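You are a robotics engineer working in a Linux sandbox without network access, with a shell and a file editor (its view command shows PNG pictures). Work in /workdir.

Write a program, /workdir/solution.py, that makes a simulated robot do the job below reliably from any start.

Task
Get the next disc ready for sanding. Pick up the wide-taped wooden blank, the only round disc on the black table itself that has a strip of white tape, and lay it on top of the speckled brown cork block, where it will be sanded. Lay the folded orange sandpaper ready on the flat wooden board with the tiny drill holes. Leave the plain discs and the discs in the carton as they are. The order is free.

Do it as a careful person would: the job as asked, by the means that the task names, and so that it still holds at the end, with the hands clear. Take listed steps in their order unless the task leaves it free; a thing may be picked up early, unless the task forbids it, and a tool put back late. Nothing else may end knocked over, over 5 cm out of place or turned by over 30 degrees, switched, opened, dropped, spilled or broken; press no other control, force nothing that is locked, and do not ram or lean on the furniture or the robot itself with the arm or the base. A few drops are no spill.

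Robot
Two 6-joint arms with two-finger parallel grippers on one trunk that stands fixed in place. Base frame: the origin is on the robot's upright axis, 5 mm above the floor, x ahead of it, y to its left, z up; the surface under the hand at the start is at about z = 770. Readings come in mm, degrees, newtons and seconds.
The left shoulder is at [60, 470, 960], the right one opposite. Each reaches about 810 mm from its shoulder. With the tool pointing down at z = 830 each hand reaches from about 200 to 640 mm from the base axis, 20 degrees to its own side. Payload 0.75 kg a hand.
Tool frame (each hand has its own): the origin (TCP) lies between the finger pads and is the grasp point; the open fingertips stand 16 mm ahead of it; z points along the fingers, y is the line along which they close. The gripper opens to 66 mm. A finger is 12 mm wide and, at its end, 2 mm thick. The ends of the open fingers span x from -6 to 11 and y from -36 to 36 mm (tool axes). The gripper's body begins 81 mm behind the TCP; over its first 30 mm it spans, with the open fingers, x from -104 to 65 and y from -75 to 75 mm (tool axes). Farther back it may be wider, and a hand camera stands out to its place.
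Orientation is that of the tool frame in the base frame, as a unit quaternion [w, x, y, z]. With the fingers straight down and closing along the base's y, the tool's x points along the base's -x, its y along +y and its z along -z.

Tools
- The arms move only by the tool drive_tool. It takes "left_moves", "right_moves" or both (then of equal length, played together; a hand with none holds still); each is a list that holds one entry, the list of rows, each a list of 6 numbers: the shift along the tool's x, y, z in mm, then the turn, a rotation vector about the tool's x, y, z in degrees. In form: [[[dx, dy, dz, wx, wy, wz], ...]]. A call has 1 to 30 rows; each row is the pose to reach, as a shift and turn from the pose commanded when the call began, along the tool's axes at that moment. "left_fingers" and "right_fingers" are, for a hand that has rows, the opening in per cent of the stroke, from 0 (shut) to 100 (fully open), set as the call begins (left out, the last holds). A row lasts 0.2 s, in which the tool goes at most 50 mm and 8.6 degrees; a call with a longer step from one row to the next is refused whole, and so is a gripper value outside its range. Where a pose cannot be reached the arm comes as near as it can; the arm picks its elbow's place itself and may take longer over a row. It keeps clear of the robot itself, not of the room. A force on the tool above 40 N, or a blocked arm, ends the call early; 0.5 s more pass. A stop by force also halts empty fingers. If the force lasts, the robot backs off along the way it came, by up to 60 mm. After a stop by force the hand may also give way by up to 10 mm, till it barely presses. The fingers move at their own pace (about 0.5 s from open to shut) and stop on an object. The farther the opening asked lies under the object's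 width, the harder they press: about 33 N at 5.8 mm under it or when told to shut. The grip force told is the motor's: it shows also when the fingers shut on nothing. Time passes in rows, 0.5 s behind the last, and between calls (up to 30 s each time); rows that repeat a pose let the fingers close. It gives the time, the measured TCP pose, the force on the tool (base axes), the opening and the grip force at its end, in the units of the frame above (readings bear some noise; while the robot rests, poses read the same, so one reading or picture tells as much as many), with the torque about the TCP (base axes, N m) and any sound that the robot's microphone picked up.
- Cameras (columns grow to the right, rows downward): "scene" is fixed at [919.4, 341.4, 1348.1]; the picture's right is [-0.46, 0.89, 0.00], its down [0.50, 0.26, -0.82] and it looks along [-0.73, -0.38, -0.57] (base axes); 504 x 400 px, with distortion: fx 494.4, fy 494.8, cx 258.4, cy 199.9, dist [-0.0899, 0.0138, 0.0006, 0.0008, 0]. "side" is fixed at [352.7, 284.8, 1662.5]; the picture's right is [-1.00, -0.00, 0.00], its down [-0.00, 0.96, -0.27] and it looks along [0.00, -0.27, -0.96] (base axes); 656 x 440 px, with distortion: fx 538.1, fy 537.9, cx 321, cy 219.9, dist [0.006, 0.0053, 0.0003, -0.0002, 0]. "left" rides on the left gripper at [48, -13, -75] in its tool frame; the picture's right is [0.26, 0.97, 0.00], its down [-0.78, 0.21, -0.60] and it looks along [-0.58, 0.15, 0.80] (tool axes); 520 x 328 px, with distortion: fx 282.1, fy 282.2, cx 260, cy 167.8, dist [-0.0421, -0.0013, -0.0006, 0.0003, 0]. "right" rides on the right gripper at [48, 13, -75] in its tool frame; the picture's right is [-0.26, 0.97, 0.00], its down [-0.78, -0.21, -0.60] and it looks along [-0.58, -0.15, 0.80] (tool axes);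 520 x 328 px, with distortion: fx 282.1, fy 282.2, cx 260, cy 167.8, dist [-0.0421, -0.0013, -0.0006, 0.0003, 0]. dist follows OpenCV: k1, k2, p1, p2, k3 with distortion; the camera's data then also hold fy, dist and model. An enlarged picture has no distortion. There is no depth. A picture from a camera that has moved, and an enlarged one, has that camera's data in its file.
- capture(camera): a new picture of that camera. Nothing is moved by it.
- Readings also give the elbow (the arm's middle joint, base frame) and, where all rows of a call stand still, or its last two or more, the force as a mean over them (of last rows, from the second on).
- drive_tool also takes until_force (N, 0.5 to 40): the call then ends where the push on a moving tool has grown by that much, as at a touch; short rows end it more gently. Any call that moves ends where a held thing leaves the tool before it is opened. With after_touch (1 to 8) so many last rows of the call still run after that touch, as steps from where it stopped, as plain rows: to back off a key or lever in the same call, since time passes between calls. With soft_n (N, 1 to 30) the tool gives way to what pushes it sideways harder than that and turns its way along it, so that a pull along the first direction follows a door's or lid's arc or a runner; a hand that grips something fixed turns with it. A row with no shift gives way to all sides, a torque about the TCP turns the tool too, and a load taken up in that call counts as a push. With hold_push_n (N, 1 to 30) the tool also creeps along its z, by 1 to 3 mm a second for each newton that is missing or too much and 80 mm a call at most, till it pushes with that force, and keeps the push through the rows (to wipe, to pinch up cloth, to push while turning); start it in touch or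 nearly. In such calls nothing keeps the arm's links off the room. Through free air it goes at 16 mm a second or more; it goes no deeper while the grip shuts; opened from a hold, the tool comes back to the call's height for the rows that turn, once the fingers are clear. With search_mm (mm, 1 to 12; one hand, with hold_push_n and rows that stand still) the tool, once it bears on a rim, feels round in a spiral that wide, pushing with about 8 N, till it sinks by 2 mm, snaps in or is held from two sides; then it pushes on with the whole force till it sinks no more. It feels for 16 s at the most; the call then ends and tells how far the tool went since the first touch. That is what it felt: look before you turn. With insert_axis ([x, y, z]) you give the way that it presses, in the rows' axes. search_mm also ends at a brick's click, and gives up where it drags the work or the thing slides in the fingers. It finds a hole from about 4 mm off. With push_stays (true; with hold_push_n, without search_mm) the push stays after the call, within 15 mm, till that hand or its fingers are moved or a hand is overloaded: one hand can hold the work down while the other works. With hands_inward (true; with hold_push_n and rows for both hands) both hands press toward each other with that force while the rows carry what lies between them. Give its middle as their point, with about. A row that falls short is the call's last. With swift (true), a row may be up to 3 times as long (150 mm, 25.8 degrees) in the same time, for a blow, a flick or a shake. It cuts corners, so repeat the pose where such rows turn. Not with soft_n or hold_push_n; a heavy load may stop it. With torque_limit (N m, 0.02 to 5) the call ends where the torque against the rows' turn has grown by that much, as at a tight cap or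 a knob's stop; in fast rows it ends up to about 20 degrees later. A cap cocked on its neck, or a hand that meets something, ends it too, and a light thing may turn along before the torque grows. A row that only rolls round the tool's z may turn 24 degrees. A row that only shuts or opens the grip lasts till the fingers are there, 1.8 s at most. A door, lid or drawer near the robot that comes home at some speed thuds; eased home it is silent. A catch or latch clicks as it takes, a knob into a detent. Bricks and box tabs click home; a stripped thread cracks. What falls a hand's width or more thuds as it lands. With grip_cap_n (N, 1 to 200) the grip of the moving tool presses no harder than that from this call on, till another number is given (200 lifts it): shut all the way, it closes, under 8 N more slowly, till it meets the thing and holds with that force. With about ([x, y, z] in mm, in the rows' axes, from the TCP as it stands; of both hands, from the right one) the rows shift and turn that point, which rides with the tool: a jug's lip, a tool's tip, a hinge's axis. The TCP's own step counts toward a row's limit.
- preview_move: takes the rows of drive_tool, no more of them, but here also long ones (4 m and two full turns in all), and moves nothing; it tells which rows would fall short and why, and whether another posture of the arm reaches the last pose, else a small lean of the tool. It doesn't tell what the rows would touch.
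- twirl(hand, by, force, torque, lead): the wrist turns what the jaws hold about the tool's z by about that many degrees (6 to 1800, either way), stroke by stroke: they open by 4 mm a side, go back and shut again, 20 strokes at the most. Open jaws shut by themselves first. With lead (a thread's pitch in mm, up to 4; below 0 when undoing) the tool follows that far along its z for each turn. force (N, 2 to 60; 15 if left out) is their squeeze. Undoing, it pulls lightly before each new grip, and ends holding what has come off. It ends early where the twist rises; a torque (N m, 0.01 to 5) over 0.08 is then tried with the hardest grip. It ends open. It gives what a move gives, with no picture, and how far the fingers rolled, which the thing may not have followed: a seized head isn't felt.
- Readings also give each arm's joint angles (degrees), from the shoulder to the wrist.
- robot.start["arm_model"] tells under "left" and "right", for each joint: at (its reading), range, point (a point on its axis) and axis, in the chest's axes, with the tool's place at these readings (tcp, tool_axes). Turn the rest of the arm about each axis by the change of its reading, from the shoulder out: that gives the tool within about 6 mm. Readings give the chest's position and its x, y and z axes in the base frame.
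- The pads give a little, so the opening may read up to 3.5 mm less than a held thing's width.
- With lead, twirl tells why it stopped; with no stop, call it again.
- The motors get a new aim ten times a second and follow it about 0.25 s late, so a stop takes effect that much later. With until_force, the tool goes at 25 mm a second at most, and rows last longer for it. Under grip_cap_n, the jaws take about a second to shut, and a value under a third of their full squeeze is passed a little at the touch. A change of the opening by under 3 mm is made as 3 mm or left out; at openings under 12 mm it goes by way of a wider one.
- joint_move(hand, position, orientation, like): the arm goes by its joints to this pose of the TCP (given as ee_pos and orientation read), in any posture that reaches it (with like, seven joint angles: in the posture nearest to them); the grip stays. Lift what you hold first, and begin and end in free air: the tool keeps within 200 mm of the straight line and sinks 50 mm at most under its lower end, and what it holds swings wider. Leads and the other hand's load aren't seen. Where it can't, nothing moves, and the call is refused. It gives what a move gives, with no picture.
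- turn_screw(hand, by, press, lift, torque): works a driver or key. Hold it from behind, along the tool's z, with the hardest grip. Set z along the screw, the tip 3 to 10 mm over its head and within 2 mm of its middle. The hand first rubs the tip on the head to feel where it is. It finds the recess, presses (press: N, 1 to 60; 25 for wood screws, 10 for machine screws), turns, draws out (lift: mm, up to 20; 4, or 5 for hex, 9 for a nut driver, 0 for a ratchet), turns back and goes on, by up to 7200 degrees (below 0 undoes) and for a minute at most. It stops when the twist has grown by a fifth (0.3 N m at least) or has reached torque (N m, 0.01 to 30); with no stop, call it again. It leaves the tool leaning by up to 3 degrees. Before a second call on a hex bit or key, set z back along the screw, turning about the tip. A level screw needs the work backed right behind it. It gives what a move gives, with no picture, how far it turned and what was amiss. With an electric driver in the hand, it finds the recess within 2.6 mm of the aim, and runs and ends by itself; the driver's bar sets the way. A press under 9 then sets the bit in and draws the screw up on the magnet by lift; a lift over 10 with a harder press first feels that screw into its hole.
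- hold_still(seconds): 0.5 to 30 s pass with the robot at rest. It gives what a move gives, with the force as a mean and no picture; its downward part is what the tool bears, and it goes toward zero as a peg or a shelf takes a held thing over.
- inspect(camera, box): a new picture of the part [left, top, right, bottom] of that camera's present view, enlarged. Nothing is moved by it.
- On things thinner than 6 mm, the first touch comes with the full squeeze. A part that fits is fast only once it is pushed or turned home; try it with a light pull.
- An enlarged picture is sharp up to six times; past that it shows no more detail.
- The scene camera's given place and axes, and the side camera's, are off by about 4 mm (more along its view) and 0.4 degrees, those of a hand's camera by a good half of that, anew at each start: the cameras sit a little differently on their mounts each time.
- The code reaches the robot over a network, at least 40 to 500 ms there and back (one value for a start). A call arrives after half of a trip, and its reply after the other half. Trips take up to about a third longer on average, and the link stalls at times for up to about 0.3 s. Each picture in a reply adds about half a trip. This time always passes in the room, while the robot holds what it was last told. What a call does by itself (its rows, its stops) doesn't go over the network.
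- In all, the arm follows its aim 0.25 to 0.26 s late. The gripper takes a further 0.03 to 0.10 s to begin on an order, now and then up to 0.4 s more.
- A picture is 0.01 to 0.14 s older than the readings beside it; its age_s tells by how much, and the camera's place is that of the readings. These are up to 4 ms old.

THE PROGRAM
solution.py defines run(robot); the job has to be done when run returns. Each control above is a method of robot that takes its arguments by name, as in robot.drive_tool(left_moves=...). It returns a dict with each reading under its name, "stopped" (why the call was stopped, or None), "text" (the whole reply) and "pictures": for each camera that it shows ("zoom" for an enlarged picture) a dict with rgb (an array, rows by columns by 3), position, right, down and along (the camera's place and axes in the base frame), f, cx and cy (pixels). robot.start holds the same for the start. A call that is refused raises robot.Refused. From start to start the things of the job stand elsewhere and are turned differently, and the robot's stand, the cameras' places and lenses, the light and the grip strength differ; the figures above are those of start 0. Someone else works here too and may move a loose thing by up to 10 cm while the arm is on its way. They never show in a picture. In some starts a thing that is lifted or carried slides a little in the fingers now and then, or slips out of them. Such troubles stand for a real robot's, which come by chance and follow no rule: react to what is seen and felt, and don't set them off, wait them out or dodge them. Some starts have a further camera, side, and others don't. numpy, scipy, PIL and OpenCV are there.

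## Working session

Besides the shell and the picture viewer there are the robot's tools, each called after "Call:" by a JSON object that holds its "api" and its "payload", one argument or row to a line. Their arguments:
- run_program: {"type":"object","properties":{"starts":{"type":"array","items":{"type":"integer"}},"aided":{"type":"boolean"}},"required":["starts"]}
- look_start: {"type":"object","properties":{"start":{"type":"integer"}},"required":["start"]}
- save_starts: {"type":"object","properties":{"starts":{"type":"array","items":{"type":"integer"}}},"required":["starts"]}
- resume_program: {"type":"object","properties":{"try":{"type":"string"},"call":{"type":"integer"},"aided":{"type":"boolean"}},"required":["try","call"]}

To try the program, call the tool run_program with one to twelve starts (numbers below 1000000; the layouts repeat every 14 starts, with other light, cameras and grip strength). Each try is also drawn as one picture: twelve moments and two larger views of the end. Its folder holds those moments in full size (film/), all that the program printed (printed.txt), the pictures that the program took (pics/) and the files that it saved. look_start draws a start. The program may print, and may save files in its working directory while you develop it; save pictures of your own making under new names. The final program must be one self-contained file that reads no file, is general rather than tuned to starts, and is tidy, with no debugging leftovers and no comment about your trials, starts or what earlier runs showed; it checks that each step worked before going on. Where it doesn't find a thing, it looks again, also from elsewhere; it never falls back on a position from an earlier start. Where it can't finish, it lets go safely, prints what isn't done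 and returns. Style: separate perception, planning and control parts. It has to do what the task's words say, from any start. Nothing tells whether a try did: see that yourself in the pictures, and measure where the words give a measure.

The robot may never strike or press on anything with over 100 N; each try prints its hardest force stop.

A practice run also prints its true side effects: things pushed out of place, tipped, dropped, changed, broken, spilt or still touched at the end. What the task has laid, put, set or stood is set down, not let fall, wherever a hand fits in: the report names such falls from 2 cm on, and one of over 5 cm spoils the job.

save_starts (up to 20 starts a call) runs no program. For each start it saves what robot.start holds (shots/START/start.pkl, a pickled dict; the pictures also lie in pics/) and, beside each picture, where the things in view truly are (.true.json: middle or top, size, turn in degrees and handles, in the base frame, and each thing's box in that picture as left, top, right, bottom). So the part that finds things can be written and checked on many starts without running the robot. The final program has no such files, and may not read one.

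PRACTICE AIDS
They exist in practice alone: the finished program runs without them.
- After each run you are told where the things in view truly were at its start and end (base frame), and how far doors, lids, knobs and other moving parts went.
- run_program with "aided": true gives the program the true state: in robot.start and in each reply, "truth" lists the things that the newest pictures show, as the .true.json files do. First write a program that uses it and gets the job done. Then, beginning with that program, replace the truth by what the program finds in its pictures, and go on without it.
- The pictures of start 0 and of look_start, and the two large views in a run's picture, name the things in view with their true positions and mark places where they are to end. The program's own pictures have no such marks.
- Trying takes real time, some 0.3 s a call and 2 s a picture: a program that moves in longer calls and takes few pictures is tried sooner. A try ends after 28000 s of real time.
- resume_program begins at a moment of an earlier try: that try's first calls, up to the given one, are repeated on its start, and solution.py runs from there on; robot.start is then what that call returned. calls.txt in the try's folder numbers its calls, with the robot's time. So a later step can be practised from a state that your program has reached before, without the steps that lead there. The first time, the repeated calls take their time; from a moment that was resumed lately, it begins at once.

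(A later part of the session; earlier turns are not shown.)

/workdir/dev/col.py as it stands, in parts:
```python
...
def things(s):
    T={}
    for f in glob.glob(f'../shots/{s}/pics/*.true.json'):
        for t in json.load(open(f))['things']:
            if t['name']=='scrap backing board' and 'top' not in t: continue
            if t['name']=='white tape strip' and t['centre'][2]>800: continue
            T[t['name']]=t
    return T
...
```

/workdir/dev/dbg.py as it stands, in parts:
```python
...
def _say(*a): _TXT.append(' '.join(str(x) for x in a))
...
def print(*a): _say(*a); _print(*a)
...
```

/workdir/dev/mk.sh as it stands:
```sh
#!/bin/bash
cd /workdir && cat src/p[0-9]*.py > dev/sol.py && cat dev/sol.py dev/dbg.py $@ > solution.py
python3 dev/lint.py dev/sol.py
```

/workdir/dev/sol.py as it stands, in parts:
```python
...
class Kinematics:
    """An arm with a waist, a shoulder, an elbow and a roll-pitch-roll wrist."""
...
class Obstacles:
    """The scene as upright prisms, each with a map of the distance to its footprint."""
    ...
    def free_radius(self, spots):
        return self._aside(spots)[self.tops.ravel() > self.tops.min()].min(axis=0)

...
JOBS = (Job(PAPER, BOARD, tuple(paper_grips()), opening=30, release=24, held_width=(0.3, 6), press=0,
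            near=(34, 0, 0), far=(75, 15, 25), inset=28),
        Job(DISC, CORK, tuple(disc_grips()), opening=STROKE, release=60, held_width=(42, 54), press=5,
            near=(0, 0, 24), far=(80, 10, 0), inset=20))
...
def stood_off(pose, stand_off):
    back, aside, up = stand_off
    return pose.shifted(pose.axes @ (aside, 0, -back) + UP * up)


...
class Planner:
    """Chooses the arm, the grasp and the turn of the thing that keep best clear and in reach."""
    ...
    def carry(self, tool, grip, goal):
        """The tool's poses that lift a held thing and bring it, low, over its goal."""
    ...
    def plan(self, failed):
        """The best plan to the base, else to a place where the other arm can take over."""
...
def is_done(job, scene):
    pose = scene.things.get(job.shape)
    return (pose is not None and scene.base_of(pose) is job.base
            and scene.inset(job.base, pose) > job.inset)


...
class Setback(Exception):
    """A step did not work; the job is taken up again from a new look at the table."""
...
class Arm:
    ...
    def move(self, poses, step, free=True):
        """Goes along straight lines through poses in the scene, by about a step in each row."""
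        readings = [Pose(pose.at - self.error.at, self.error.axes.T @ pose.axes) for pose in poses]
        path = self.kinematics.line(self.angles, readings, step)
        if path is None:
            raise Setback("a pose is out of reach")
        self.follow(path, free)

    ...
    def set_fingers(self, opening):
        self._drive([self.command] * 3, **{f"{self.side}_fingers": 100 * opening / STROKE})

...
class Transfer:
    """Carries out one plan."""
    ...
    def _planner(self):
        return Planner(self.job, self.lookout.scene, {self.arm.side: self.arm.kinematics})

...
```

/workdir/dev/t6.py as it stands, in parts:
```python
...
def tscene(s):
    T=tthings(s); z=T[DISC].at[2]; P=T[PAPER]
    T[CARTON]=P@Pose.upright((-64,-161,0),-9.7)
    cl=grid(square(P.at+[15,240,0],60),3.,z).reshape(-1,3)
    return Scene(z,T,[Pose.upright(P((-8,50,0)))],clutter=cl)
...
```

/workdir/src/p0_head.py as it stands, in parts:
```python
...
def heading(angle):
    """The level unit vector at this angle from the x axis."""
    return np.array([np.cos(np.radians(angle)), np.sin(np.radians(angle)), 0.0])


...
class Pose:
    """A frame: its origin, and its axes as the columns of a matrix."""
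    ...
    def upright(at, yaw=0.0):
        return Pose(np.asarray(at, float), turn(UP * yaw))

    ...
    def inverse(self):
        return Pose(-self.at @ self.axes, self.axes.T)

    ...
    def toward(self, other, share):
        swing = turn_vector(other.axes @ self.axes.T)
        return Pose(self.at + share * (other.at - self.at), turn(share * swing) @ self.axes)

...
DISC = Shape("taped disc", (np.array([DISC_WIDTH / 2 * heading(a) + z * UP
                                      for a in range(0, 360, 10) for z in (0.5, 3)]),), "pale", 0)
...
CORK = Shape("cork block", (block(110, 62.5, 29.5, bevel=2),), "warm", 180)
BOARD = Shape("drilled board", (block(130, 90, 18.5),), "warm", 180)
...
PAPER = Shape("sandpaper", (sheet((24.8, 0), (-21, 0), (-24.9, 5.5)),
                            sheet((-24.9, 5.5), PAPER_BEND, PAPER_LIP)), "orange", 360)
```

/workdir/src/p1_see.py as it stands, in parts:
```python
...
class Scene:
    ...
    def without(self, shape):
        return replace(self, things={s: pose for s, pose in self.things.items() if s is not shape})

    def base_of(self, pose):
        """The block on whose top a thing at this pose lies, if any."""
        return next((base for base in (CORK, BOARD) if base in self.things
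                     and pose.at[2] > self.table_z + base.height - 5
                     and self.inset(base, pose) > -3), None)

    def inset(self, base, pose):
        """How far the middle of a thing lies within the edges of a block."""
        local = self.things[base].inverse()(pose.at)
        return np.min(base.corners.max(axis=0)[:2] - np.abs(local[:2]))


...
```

Call:
{"api": "run_program", "payload": {
  "starts": [8,15041,25042,165046,275047,725052],
  "aided": true
}}

```text
start 8: the program ran to its end; ended at 80 s after 54 calls; force stops 0; side effects: none; picture: runs/013_start8/film.png
truly, at the start (base frame, mm): wide-taped wooden blank middle [408.0, 78.0, 780.0], turned -84.0 degrees; sanding block middle [297.0, 160.0, 793.0], turned -111.0 degrees; folded sandpaper middle [576.0, 10.0, 788.0], its own corners [[538.0, 25.0, 778.0], [540.0, 17.0, 809.0], [601.0, 37.0, 809.0], [598.0, 45.0, 778.0]], 53% lying open; scrap backing board top [444.0, -36.0, 796.0], turned 6.0 degrees; scrap backing board middle [444.0, -36.0, 787.0], turned 6.0 degrees; white tape strip middle [529.0, -170.0, 859.0], turned -16.0 degrees; wooden key fob middle [500.0, -197.0, 843.0], turned -67.0 degrees; wooden blank middle [515.0, -142.0, 823.0], turned 103.0 degrees; narrow-taped wooden blank middle [534.0, -178.0, 855.0], turned -81.0 degrees; wooden blank middle [526.0, -140.0, 832.0], turned 15.0 degrees; white tape strip middle [405.0, 80.0, 781.0], turned -80.0 degrees; shrink-wrapped fob pack middle [494.0, -198.0, 810.0], turned -81.0 degrees; wooden blank middle [541.0, -188.0, 849.0], turned -43.0 degrees; wooden blank middle [549.0, -181.0, 850.0], turned -11.0 degrees; wooden blank middle [562.0, -181.0, 849.0], turned 54.0 degrees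; wooden blank middle [560.0, -166.0, 838.0], turned -25.0 degrees
truly, at the end (base frame, mm): wide-taped wooden blank middle [295.0, 159.0, 810.0], turned -85.0 degrees; sanding block middle [297.0, 160.0, 793.0], turned -111.0 degrees; folded sandpaper middle [444.0, -34.0, 806.0], its own corners [[414.0, -6.0, 796.0], [413.0, -14.0, 827.0], [477.0, -18.0, 827.0], [478.0, -9.0, 796.0]], 53% lying open; scrap backing board top [444.0, -36.0, 796.0], turned 6.0 degrees; drill battery middle [259.0, 545.0, 814.0], turned -84.0 degrees; cordless drill middle [355.0, 525.0, 817.0], turned -84.0 degrees; drill direction switch middle [397.0, 537.0, 818.0], slid to 3.0 (shut -3.0, open 3.0); drill trigger middle [381.0, 557.0, 815.0], slid to -0.0 (shut 0.0, open 8.0); black cash book cover middle [325.0, 579.0, 785.0], turned to -0.0 degrees (shut 0.0, open 175.0); black cash book middle [325.0, 578.0, 782.0], turned -83.0 degrees; drill torque collar middle [429.0, 579.0, 815.0], turned to 288.0 degrees (shut 0.0, open 288.0); drill speed slider middle [458.0, 540.0, 816.0], slid to 0.0 (shut 0.0, open 10.0); patterned exercise book cover middle [400.0, 583.0, 789.0], turned to -0.0 degrees (shut 0.0, open 175.0); patterned exercise book middle [400.0, 582.0, 787.0], turned -81.0 degrees; stapled order booklet middle [410.0, 556.0, 779.0], turned -77.0 degrees; chuck sleeve middle [431.0, 610.0, 816.0], turned to 0.0 degrees (shut 0.0, open 180.0)
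truly, parts that move: drill direction switch slides from -3 (shut) to 3 (open) mm: 3 at the start, 3 to 3 on the way, 3 at the end; drill trigger slides from 0 (shut) to 8 (open) mm: -0 at the start, -0 to -0 on the way, -0 at the end; black cash book cover turns from 0 (shut) to 175 (open) degrees: -0 at the start, -0 to -0 on the way, -0 at the end; drill torque collar turns from 0 (shut) to 288 (open) degrees: 288 at the start, 288 to 288 on the way, 288 at the end; drill speed slider slides from 0 (shut) to 10 (open) mm: 0 at the start, 0 to 0 on the way, 0 at the end; patterned exercise book cover turns from 0 (shut) to 175 (open) degrees: -0 at the start, -0 to -0 on the way, -0 at the end; chuck sleeve turns from 0 (shut) to 180 (open) degrees: 0 at the start, 0 to 0 on the way, 0 at the end
Done: the taped disc lies on the cork block and the sandpaper on the drilled board.

start 15041: the program ran to its end; ended at 87 s after 55 calls; force stops 0; side effects: none; picture: runs/013_start15041/film.png
truly, at the start (base frame, mm): wide-taped wooden blank middle [378.0, 41.0, 782.0], turned -89.0 degrees; sanding block middle [390.0, 158.0, 796.0], turned -57.0 degrees; folded sandpaper middle [539.0, -42.0, 791.0], its own corners [[502.0, -24.0, 781.0], [504.0, -32.0, 812.0], [566.0, -18.0, 812.0], [564.0, -10.0, 781.0]], 53% lying open; scrap backing board top [323.0, -97.0, 799.0], turned 82.0 degrees; white tape strip middle [475.0, -217.0, 862.0], turned -21.0 degrees; wooden key fob middle [444.0, -242.0, 846.0], turned -72.0 degrees; narrow-taped wooden blank middle [479.0, -225.0, 858.0], turned -87.0 degrees; wooden blank middle [485.0, -236.0, 852.0], turned -49.0 degrees; wooden blank middle [494.0, -230.0, 853.0], turned -16.0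 degrees; wooden blank middle [475.0, -187.0, 835.0], turned 10.0 degrees; wooden blank middle [463.0, -188.0, 826.0], turned 97.0 degrees; wooden blank middle [506.0, -231.0, 852.0], turned 49.0 degrees; wooden blank middle [517.0, -222.0, 854.0], turned -12.0 degrees; shrink-wrapped fob pack middle [437.0, -242.0, 813.0], turned -87.0 degrees; wooden blank middle [524.0, -202.0, 856.0], turned 121.0 degrees; wooden blank middle [506.0, -216.0, 841.0], turned -30.0 degrees
truly, at the end (base frame, mm): wide-taped wooden blank middle [392.0, 154.0, 812.0], turned -87.0 degrees; sanding block middle [393.0, 154.0, 796.0], turned -57.0 degrees; folded sandpaper middle [322.0, -92.0, 809.0], its own corners [[300.0, -57.0, 799.0], [297.0, -65.0, 830.0], [358.0, -85.0, 830.0], [361.0, -77.0, 799.0]], 53% lying open; scrap backing board top [323.0, -97.0, 799.0], turned 82.0 degrees; drill battery middle [274.0, 521.0, 817.0], turned -89.0 degrees; cordless drill middle [368.0, 491.0, 820.0], turned -89.0 degrees; black cash book cover middle [342.0, 548.0, 788.0], turned to -0.0 degrees (shut 0.0, open 175.0); black cash book middle [342.0, 547.0, 785.0], turned -89.0 degrees; patterned exercise book cover middle [418.0, 545.0, 792.0], turned to -0.0 degrees (shut 0.0, open 175.0); patterned exercise book middle [418.0, 543.0, 790.0], turned -86.0 degrees; stapled order booklet middle [425.0, 517.0, 782.0], turned -83.0 degrees; wooden key fob middle [444.0, -242.0, 846.0], turned -72.0 degrees; small tape roll middle [504.0, 413.0, 790.0], turned -89.0 degrees; shrink-wrapped fob pack middle [437.0, -242.0, 813.0], turned -87.0 degrees; narrow-taped wooden blank middle [479.0, -225.0, 858.0], turned -87.0 degrees; wooden blank middle [485.0, -236.0, 852.0], turned -49.0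 degrees
truly, parts that move: black cash book cover turns from 0 (shut) to 175 (open) degrees: -0 at the start, -0 to -0 on the way, -0 at the end; patterned exercise book cover turns from 0 (shut) to 175 (open) degrees: -0 at the start, -0 to -0 on the way, -0 at the end; drill speed slider slides from 0 (shut) to 10 (open) mm: 0 at the start, 0 to 0 on the way, 0 at the end
Done: the taped disc lies on the cork block and the sandpaper on the drilled board.

start 25042: the program ran to its end; ended at 85 s after 55 calls; force stops 0; side effects: none; picture: runs/013_start25042/film.png
truly, at the start (base frame, mm): wide-taped wooden blank middle [420.0, 116.0, 782.0], turned -95.0 degrees; sanding block middle [319.0, 195.0, 796.0], turned 118.0 degrees; folded sandpaper middle [571.0, 16.0, 791.0], its own corners [[536.0, 38.0, 781.0], [537.0, 30.0, 812.0], [601.0, 37.0, 812.0], [600.0, 46.0, 781.0]], 53% lying open; scrap backing board top [309.0, -37.0, 799.0], turned 125.0 degrees; wooden key fob middle [456.0, -172.0, 846.0], turned -78.0 degrees; white tape strip middle [490.0, -151.0, 862.0], turned -27.0 degrees; narrow-taped wooden blank middle [493.0, -159.0, 858.0], turned -93.0 degrees; wooden blank middle [493.0, -121.0, 835.0], turned 4.0 degrees; wooden blank middle [481.0, -121.0, 826.0], turned 91.0 degrees; wooden blank middle [498.0, -171.0, 852.0], turned -55.0 degrees; scrap backing board middle [309.0, -37.0, 790.0], turned 125.0 degrees; wooden blank middle [507.0, -166.0, 853.0], turned -22.0 degrees; shrink-wrapped fob pack middle [450.0, -172.0, 813.0], turned -93.0 degrees; wooden blank middle [457.0, -123.0, 801.0], turned 78.0 degrees; wooden blank middle [519.0, -168.0, 852.0], turned 43.0 degrees; wooden blank middle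 [520.0, -153.0, 841.0], turned -36.0 degrees
truly, at the end (base frame, mm): wide-taped wooden blank middle [320.0, 192.0, 812.0], turned -97.0 degrees; sanding block middle [319.0, 195.0, 796.0], turned 118.0 degrees; folded sandpaper middle [306.0, -39.0, 809.0], its own corners [[289.0, -1.0, 799.0], [285.0, -9.0, 830.0], [342.0, -38.0, 830.0], [346.0, -30.0, 799.0]], 53% lying open; scrap backing board top [309.0, -37.0, 799.0], turned 125.0 degrees; white tape strip middle [317.0, 194.0, 814.0], turned -93.0 degrees; stapled order booklet middle [516.0, 584.0, 782.0], turned -89.0 degrees; wooden key fob middle [456.0, -172.0, 846.0], turned -78.0 degrees; small tape roll middle [584.0, 472.0, 790.0], turned 85.0 degrees; shrink-wrapped fob pack middle [450.0, -172.0, 813.0], turned -93.0 degrees
truly, parts that move: drill trigger slides from 0 (shut) to 8 (open) mm: -0 at the start, -0 to -0 on the way, -0 at the end; black cash book cover turns from 0 (shut) to 175 (open) degrees: -0 at the start, -0 to -0 on the way, -0 at the end; patterned exercise book cover turns from 0 (shut) to 175 (open) degrees: -0 at the start, -0 to -0 on the way, -0 at the end
Done: the taped disc lies on the cork block and the sandpaper on the drilled board.

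start 165046: the program ran to its end; ended at 93 s after 53 calls; force stops 0; side effects: none; picture: runs/013_start165046/film.png
truly, at the start (base frame, mm): wide-taped wooden blank middle [384.0, 13.0, 771.0], turned -92.0 degrees; sanding block middle [403.0, 264.0, 785.0], turned -33.0 degrees; folded sandpaper middle [540.0, -79.0, 780.0], its own corners [[504.0, -59.0, 770.0], [506.0, -67.0, 801.0], [569.0, -56.0, 801.0], [567.0, -48.0, 770.0]], 53% lying open; scrap backing board top [406.0, -96.0, 788.0], turned 73.0 degrees; scrap backing board middle [406.0, -96.0, 779.0], turned 73.0 degrees; white tape strip middle [468.0, -251.0, 851.0], turned -24.0 degrees; wooden blank middle [469.0, -220.0, 824.0], turned 7.0 degrees; wooden key fob middle [435.0, -273.0, 835.0], turned -75.0 degrees; narrow-taped wooden blank middle [471.0, -259.0, 847.0], turned -90.0 degrees; white tape strip middle [381.0, 15.0, 773.0], turned -88.0 degrees; wooden blank middle [477.0, -270.0, 841.0], turned -52.0 degrees; wooden blank middle [486.0, -264.0, 842.0], turned -19.0 degrees; wooden blank middle [517.0, -238.0, 845.0], turned 118.0 degrees; wooden blank middle [498.0, -251.0, 830.0], turned -33.0 degrees; wooden blank middle [498.0, -266.0, 841.0], turned 46.0 degrees; wooden blank middle [509.0, -258.0, 843.0], turned -15.0 degrees
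truly, at the end (base frame, mm): wide-taped wooden blank middle [406.0, 267.0, 801.0], turned -99.0 degrees; sanding block middle [402.0, 264.0, 785.0], turned -33.0 degrees; folded sandpaper middle [405.0, -98.0, 798.0], its own corners [[377.0, -68.0, 788.0], [376.0, -77.0, 819.0], [439.0, -84.0, 819.0], [440.0, -76.0, 788.0]], 53% lying open; scrap backing board top [406.0, -96.0, 788.0], turned 73.0 degrees; drill battery middle [305.0, 497.0, 806.0], turned -92.0 degrees; cordless drill middle [397.0, 463.0, 809.0], turned -92.0 degrees; drill trigger middle [428.0, 490.0, 807.0], slid to -0.0 (shut 0.0, open 8.0); black cash book cover middle [375.0, 520.0, 777.0], turned to -0.0 degrees (shut 0.0, open 175.0); black cash book middle [375.0, 519.0, 774.0], turned -92.0 degrees; patterned exercise book cover middle [450.0, 514.0, 781.0], turned to -0.0 degrees (shut 0.0, open 175.0); patterned exercise book middle [450.0, 512.0, 779.0], turned -89.0 degrees; wooden key fob middle [435.0, -273.0, 835.0], turned -75.0 degrees; stapled order booklet middle [456.0, 485.0, 771.0], turned -86.0 degrees; white tape strip middle [403.0, 269.0, 803.0], turned -95.0 degrees; narrow-taped wooden blank middle [471.0, -259.0, 847.0], turned -90.0 degrees; white tape strip middle [468.0, -251.0, 851.0], turned -24.0 degrees
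truly, parts that move: drill trigger slides from 0 (shut) to 8 (open) mm: -0 at the start, -0 to -0 on the way, -0 at the end; black cash book cover turns from 0 (shut) to 175 (open) degrees: -0 at the start, -0 to -0 on the way, -0 at the end; drill direction switch slides from -3 (shut) to 3 (open) mm: 3 at the start, 3 to 3 on the way, 3 at the end; drill torque collar turns from 0 (shut) to 288 (open) degrees: 288 at the start, 288 to 288 on the way, 288 at the end; patterned exercise book cover turns from 0 (shut) to 175 (open) degrees: -0 at the start, -0 to -0 on the way, -0 at the end; chuck sleeve turns from 0 (shut) to 180 (open) degrees: 0 at the start, 0 to 0 on the way, 0 at the end
Done: the taped disc lies on the cork block and the sandpaper on the drilled board.

start 275047: the program ran to its end; ended at 80 s after 53 calls; force stops 0; side effects: none; picture: runs/013_start275047/film.png
truly, at the start (base frame, mm): wide-taped wooden blank middle [424.0, -6.0, 782.0], turned -86.0 degrees; sanding block middle [339.0, 106.0, 795.0], turned 118.0 degrees; folded sandpaper middle [589.0, -82.0, 790.0], its own corners [[551.0, -65.0, 781.0], [553.0, -73.0, 812.0], [615.0, -56.0, 812.0], [613.0, -48.0, 781.0]], 53% lying open; scrap backing board top [375.0, -125.0, 798.0], turned 85.0 degrees; white tape strip middle [421.0, -4.0, 784.0], turned -82.0 degrees; scrap backing board middle [375.0, -125.0, 789.0], turned 85.0 degrees; sanded wooden disc middle [547.0, 156.0, 782.0], turned -86.0 degrees; sanded wooden disc middle [553.0, 170.0, 789.0], turned -86.0 degrees; sanded wooden disc middle [554.0, 140.0, 785.0], turned -86.0 degrees; sanded wooden disc middle [569.0, 164.0, 792.0], turned -86.0 degrees; sanded wooden disc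 middle [559.0, 189.0, 785.0], turned -86.0 degrees; sanded wooden disc middle [575.0, 118.0, 786.0], turned -87.0 degrees; sanded wooden disc middle [599.0, 185.0, 782.0], turned -86.0 degrees; sanded wooden disc middle [611.0, 152.0, 788.0], turned -86.0 degrees; white tape strip middle [534.0, -260.0, 861.0], turned -18.0 degrees; wooden blank middle [521.0, -231.0, 826.0], turned 100.0 degrees
truly, at the end (base frame, mm): wide-taped wooden blank middle [337.0, 104.0, 812.0], turned -84.0 degrees; sanding block middle [335.0, 104.0, 795.0], turned 118.0 degrees; folded sandpaper middle [373.0, -126.0, 808.0], its own corners [[343.0, -97.0, 799.0], [342.0, -106.0, 830.0], [406.0, -110.0, 830.0], [407.0, -102.0, 799.0]], 53% lying open; scrap backing board top [375.0, -125.0, 798.0], turned 85.0 degrees; drill battery middle [296.0, 467.0, 816.0], turned -86.0 degrees; cordless drill middle [392.0, 443.0, 820.0], turned -86.0 degrees; drill trigger middle [419.0, 473.0, 817.0], slid to -0.0 (shut 0.0, open 8.0); black cash book cover middle [363.0, 498.0, 788.0], turned to -0.0 degrees (shut 0.0, open 175.0); black cash book middle [364.0, 497.0, 785.0], turned -86.0 degrees; drill torque collar middle [468.0, 494.0, 818.0], turned to 288.0 degrees (shut 0.0, open 288.0); patterned exercise book cover middle [439.0, 499.0, 792.0], turned to -0.0 degrees (shut 0.0, open 175.0); patterned exercise book middle [439.0, 497.0, 790.0], turned -83.0 degrees; chuck sleeve middle [471.0, 524.0, 818.0], turned to 0.0 degrees (shut 0.0, open 180.0); stapled order booklet middle [448.0, 471.0, 781.0], turned -80.0 degrees; wooden key fob middle [504.0, -285.0, 845.0], turned -69.0 degrees; paper receipt middle [518.0, 509.0, 792.0], its own corners [[492.0, 550.0, 792.0], [498.0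, 465.0, 792.0], [544.0, 468.0, 792.0], [538.0, 553.0, 792.0]], 100% lying open
truly, parts that move: drill trigger slides from 0 (shut) to 8 (open) mm: -0 at the start, -0 to -0 on the way, -0 at the end; black cash book cover turns from 0 (shut) to 175 (open) degrees: -0 at the start, -0 to -0 on the way, -0 at the end; drill torque collar turns from 0 (shut) to 288 (open) degrees: 288 at the start, 288 to 288 on the way, 288 at the end; patterned exercise book cover turns from 0 (shut) to 175 (open) degrees: -0 at the start, -0 to -0 on the way, -0 at the end; chuck sleeve turns from 0 (shut) to 180 (open) degrees: 0 at the start, 0 to 0 on the way, 0 at the end
Done: the taped disc lies on the cork block and the sandpaper on the drilled board.

start 725052: the program ran to its end; ended at 93 s after 53 calls; force stops 0; side effects: none; picture: runs/013_start725052/film.png
truly, at the start (base frame, mm): wide-taped wooden blank middle [437.0, -64.0, 783.0], turned -85.0 degrees; sanding block middle [452.0, 195.0, 797.0], turned -29.0 degrees; folded sandpaper middle [604.0, -137.0, 792.0], its own corners [[565.0, -121.0, 782.0], [568.0, -129.0, 813.0], [629.0, -110.0, 813.0], [627.0, -102.0, 782.0]], 53% lying open; scrap backing board top [353.0, -110.0, 800.0], turned -76.0 degrees; scrap backing board middle [353.0, -110.0, 791.0], turned -76.0 degrees; white tape strip middle [434.0, -62.0, 785.0], turned -81.0 degrees; sanded wooden disc middle [563.0, 115.0, 790.0], turned -85.0 degrees; sanded wooden disc middle [557.0, 101.0, 783.0], turned -85.0 degrees; sanded wooden disc middle [564.0, 84.0, 787.0], turned -85.0 degrees; sanded wooden disc middle [569.0, 134.0, 786.0], turned -85.0 degrees; sanded wooden disc middle [579.0, 108.0,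 793.0], turned -85.0 degrees; cordless drill middle [396.0, 384.0, 821.0], turned -85.0 degrees; wooden blank middle [538.0, -287.0, 827.0], turned 101.0 degrees; wooden blank middle [550.0, -285.0, 836.0], turned 14.0 degrees; wooden blank middle [515.0, -293.0, 802.0], turned 88.0 degrees; white tape strip middle [552.0, -315.0, 863.0], turned -17.0 degrees
truly, at the end (base frame, mm): wide-taped wooden blank middle [455.0, 196.0, 813.0], turned -83.0 degrees; sanding block middle [453.0, 195.0, 797.0], turned -29.0 degrees; folded sandpaper middle [352.0, -114.0, 810.0], its own corners [[328.0, -80.0, 800.0], [326.0, -88.0, 831.0], [388.0, -105.0, 831.0], [390.0, -96.0, 800.0]], 53% lying open; scrap backing board top [353.0, -110.0, 800.0], turned -76.0 degrees; drill battery middle [300.0, 407.0, 818.0], turned -85.0 degrees; black cash book cover middle [367.0, 439.0, 789.0], turned to -0.0 degrees (shut 0.0, open 175.0); black cash book middle [367.0, 437.0, 786.0], turned -85.0 degrees; drill trigger middle [423.0, 415.0, 819.0], slid to -0.0 (shut 0.0, open 8.0); cordless drill middle [396.0, 384.0, 821.0], turned -85.0 degrees; drill direction switch middle [438.0, 395.0, 822.0], slid to 3.0 (shut -3.0, open 3.0); drill torque collar middle [471.0, 436.0, 819.0], turned to 288.0 degrees (shut 0.0, open 288.0); chuck sleeve middle [474.0, 467.0, 819.0], turned to 0.0 degrees (shut 0.0, open 180.0); patterned exercise book cover middle [443.0, 441.0, 793.0], turned to -0.0 degrees (shut 0.0, open 175.0); patterned exercise book middle [443.0, 440.0, 791.0], turned -82.0 degrees; stapled order booklet middle [452.0, 413.0, 783.0], turned -79.0 degrees; drill speed slider middle [499.0, 397.0, 819.0], slid to 0.0 (shut 0.0, open 10.0)
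truly, parts that move: black cash book cover turns from 0 (shut) to 175 (open) degrees: -0 at the start, -0 to -0 on the way, -0 at the end; drill trigger slides from 0 (shut) to 8 (open) mm: -0 at the start, -0 to -0 on the way, -0 at the end; drill direction switch slides from -3 (shut) to 3 (open) mm: 3 at the start, 3 to 3 on the way, 3 at the end; drill torque collar turns from 0 (shut) to 288 (open) degrees: 288 at the start, 288 to 288 on the way, 288 at the end; chuck sleeve turns from 0 (shut) to 180 (open) degrees: 0 at the start, 0 to 0 on the way, 0 at the end; patterned exercise book cover turns from 0 (shut) to 175 (open) degrees: -0 at the start, -0 to -0 on the way, -0 at the end; drill speed slider slides from 0 (shut) to 10 (open) mm: 0 at the start, 0 to 0 on the way, 0 at the end
Done: the taped disc lies on the cork block and the sandpaper on the drilled board.
```

```bash
cd /workdir/dev; nproc; cat > t8.py <<'E'
import os; os.environ['OMP_NUM_THREADS']='1'; os.environ['OPENBLAS_NUM_THREADS']='1'
from t6 import *
from multiprocessing import Pool
cv2.setNumThreads(1)
SH={'p':PAPER,'d':DISC,'b':BOARD,'c':CORK}
def case(i,key):
    rng=np.random.default_rng(i); s=i%14; sc=tscene(s); sh=SH[key]; O=Obstacles(sc.without(sh)); p0=sc.things[sh]
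    while True:
        dv_=heading(rng.uniform(0,360))*rng.uniform(40,100); p=Pose.upright(p0.at+dv_,p0.yaw+rng.uniform(-20,20))
        C=p(sh.corners); C=np.vstack([np.linspace(a,C,6).reshape(-1,3) for a in C[::3]])
        if O.free_radius(C).min()>8 and C[:,0].min()>235: break
    sc.things[sh]=p; return s,sc,dv_,p
def one(a):
    s,sc,dv_,p=case(*a)
    d=pickle.load(open(f'../shots/{s}/start.pkl','rb')); arms={k:Kinematics(d,k) for k in('left','right')}
    log=[]; t=time.time()
    for k in range(6):
        W=[j for j in JOBS if not is_done(j,sc)]
        if not W: break
        pl=next_plan(W,sc,arms,{j:[] for j in JOBS}) if 'next_plan' in globals() else next(filter(None,(Planner(j,sc,arms).plan([]) for j in W)),None)
        if not pl: break
        log.append(f'{pl.job.shape.name[:4]}{pl.side[0]}{pl.cost:.0f}'); sc.things[pl.job.shape]=pl.goal
    return a,s,p.at[:2].round(),round(p.yaw),[j.shape.name for j in W],log,round(time.time()-t)
if __name__=='__main__':
    N=int(sys.argv[2])
    with Pool(os.cpu_count()) as P: R=P.map(one,[(i,k) for k in sys.argv[1] for i in range(N)],1)
    for k in sys.argv[1]: print(k,'fail',sum(1 for r in R if r[0][1]==k and r[4]),'relay',sum(1 for r in R if r[0][1]==k and len(r[5])>2),'of',N,'tmax',max(r[6] for r in R))
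    for r in R:
        if r[4]: print(*r)
E
time python3 t8.py pdbc 42
```

```text
2
p fail 3 relay 3 of 42 tmax 19
d fail 0 relay 2 of 42 tmax 19
b fail 0 relay 0 of 42 tmax 19
c fail 0 relay 3 of 42 tmax 19
(15, 'p') 1 [630. -52.] -8 ['sandpaper'] ['tapel1'] 1
(22, 'p') 8 [629. -60.] 1 ['sandpaper'] ['tapel0'] 1
(36, 'p') 8 [653. -45.] 12 ['sandpaper'] ['tapel0'] 1
real	4m8.640s
user	8m6.482s
sys	0m1.915s
```

```bash
cd /workdir/dev; cat > t9.py <<'E'
from t8 import *
for L in (22,35):
    Planner.LIMIT=L
    for i in (15,22,36): print(L,*one((i,'p')))
E
python3 t9.py
```

```text
22 (15, 'p') 1 [630. -52.] -8 [] ['sandr26', 'tapel1'] 3
22 (22, 'p') 8 [629. -60.] 1 ['sandpaper'] ['tapel0'] 1
22 (36, 'p') 8 [653. -45.] 12 ['sandpaper'] ['tapel0'] 1
35 (15, 'p') 1 [630. -52.] -8 [] ['sandr26', 'tapel1'] 3
35 (22, 'p') 8 [629. -60.] 1 ['sandpaper'] ['tapel0'] 1
35 (36, 'p') 8 [653. -45.] 12 ['sandpaper'] ['tapel0'] 1
```

```bash
cd /workdir; cat > dev/inj.py <<'E'

# ---- injected drops ----
_rng=None; _dropped=set(); _c0=Transfer._carry
INSET=(-22,2)
def _carry(self,goal):
    global _rng
    if _rng is None: _rng=np.random.default_rng(int(abs(self.arm.robot.start['left_ee_pos'][0])*1000))
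    if self.job in _dropped or self.lookout.scene.base_of(goal) is None: return _c0(self,goal)
    _dropped.add(self.job); want=_rng.uniform(*INSET)
    P=self._planner().carry(self.arm.tool,self.plan.grip,goal); self.arm.move(P[:1],8)
    fine=[(i,a.toward(b,u)) for i,(a,b) in enumerate(zip(P,P[1:])) for u in np.arange(.1,1.01,.1)]
    i,p=next((i,p) for i,p in fine if self.lookout.scene.inset(self.job.base,p@self.plan.grip.inverse())>want)
    self.arm.move(P[1:i+1]+[p],21); _say('INJECT drop',want); self.arm.set_fingers(self.job.release)
    if self.job.shape is PAPER: self.arm.move([stood_off(self.arm.tool,(25,0,0))],25)
    raise Setback('injected')
Transfer._carry=_carry
E
dev/mk.sh dev/inj.py
```

```text
(no output)
```

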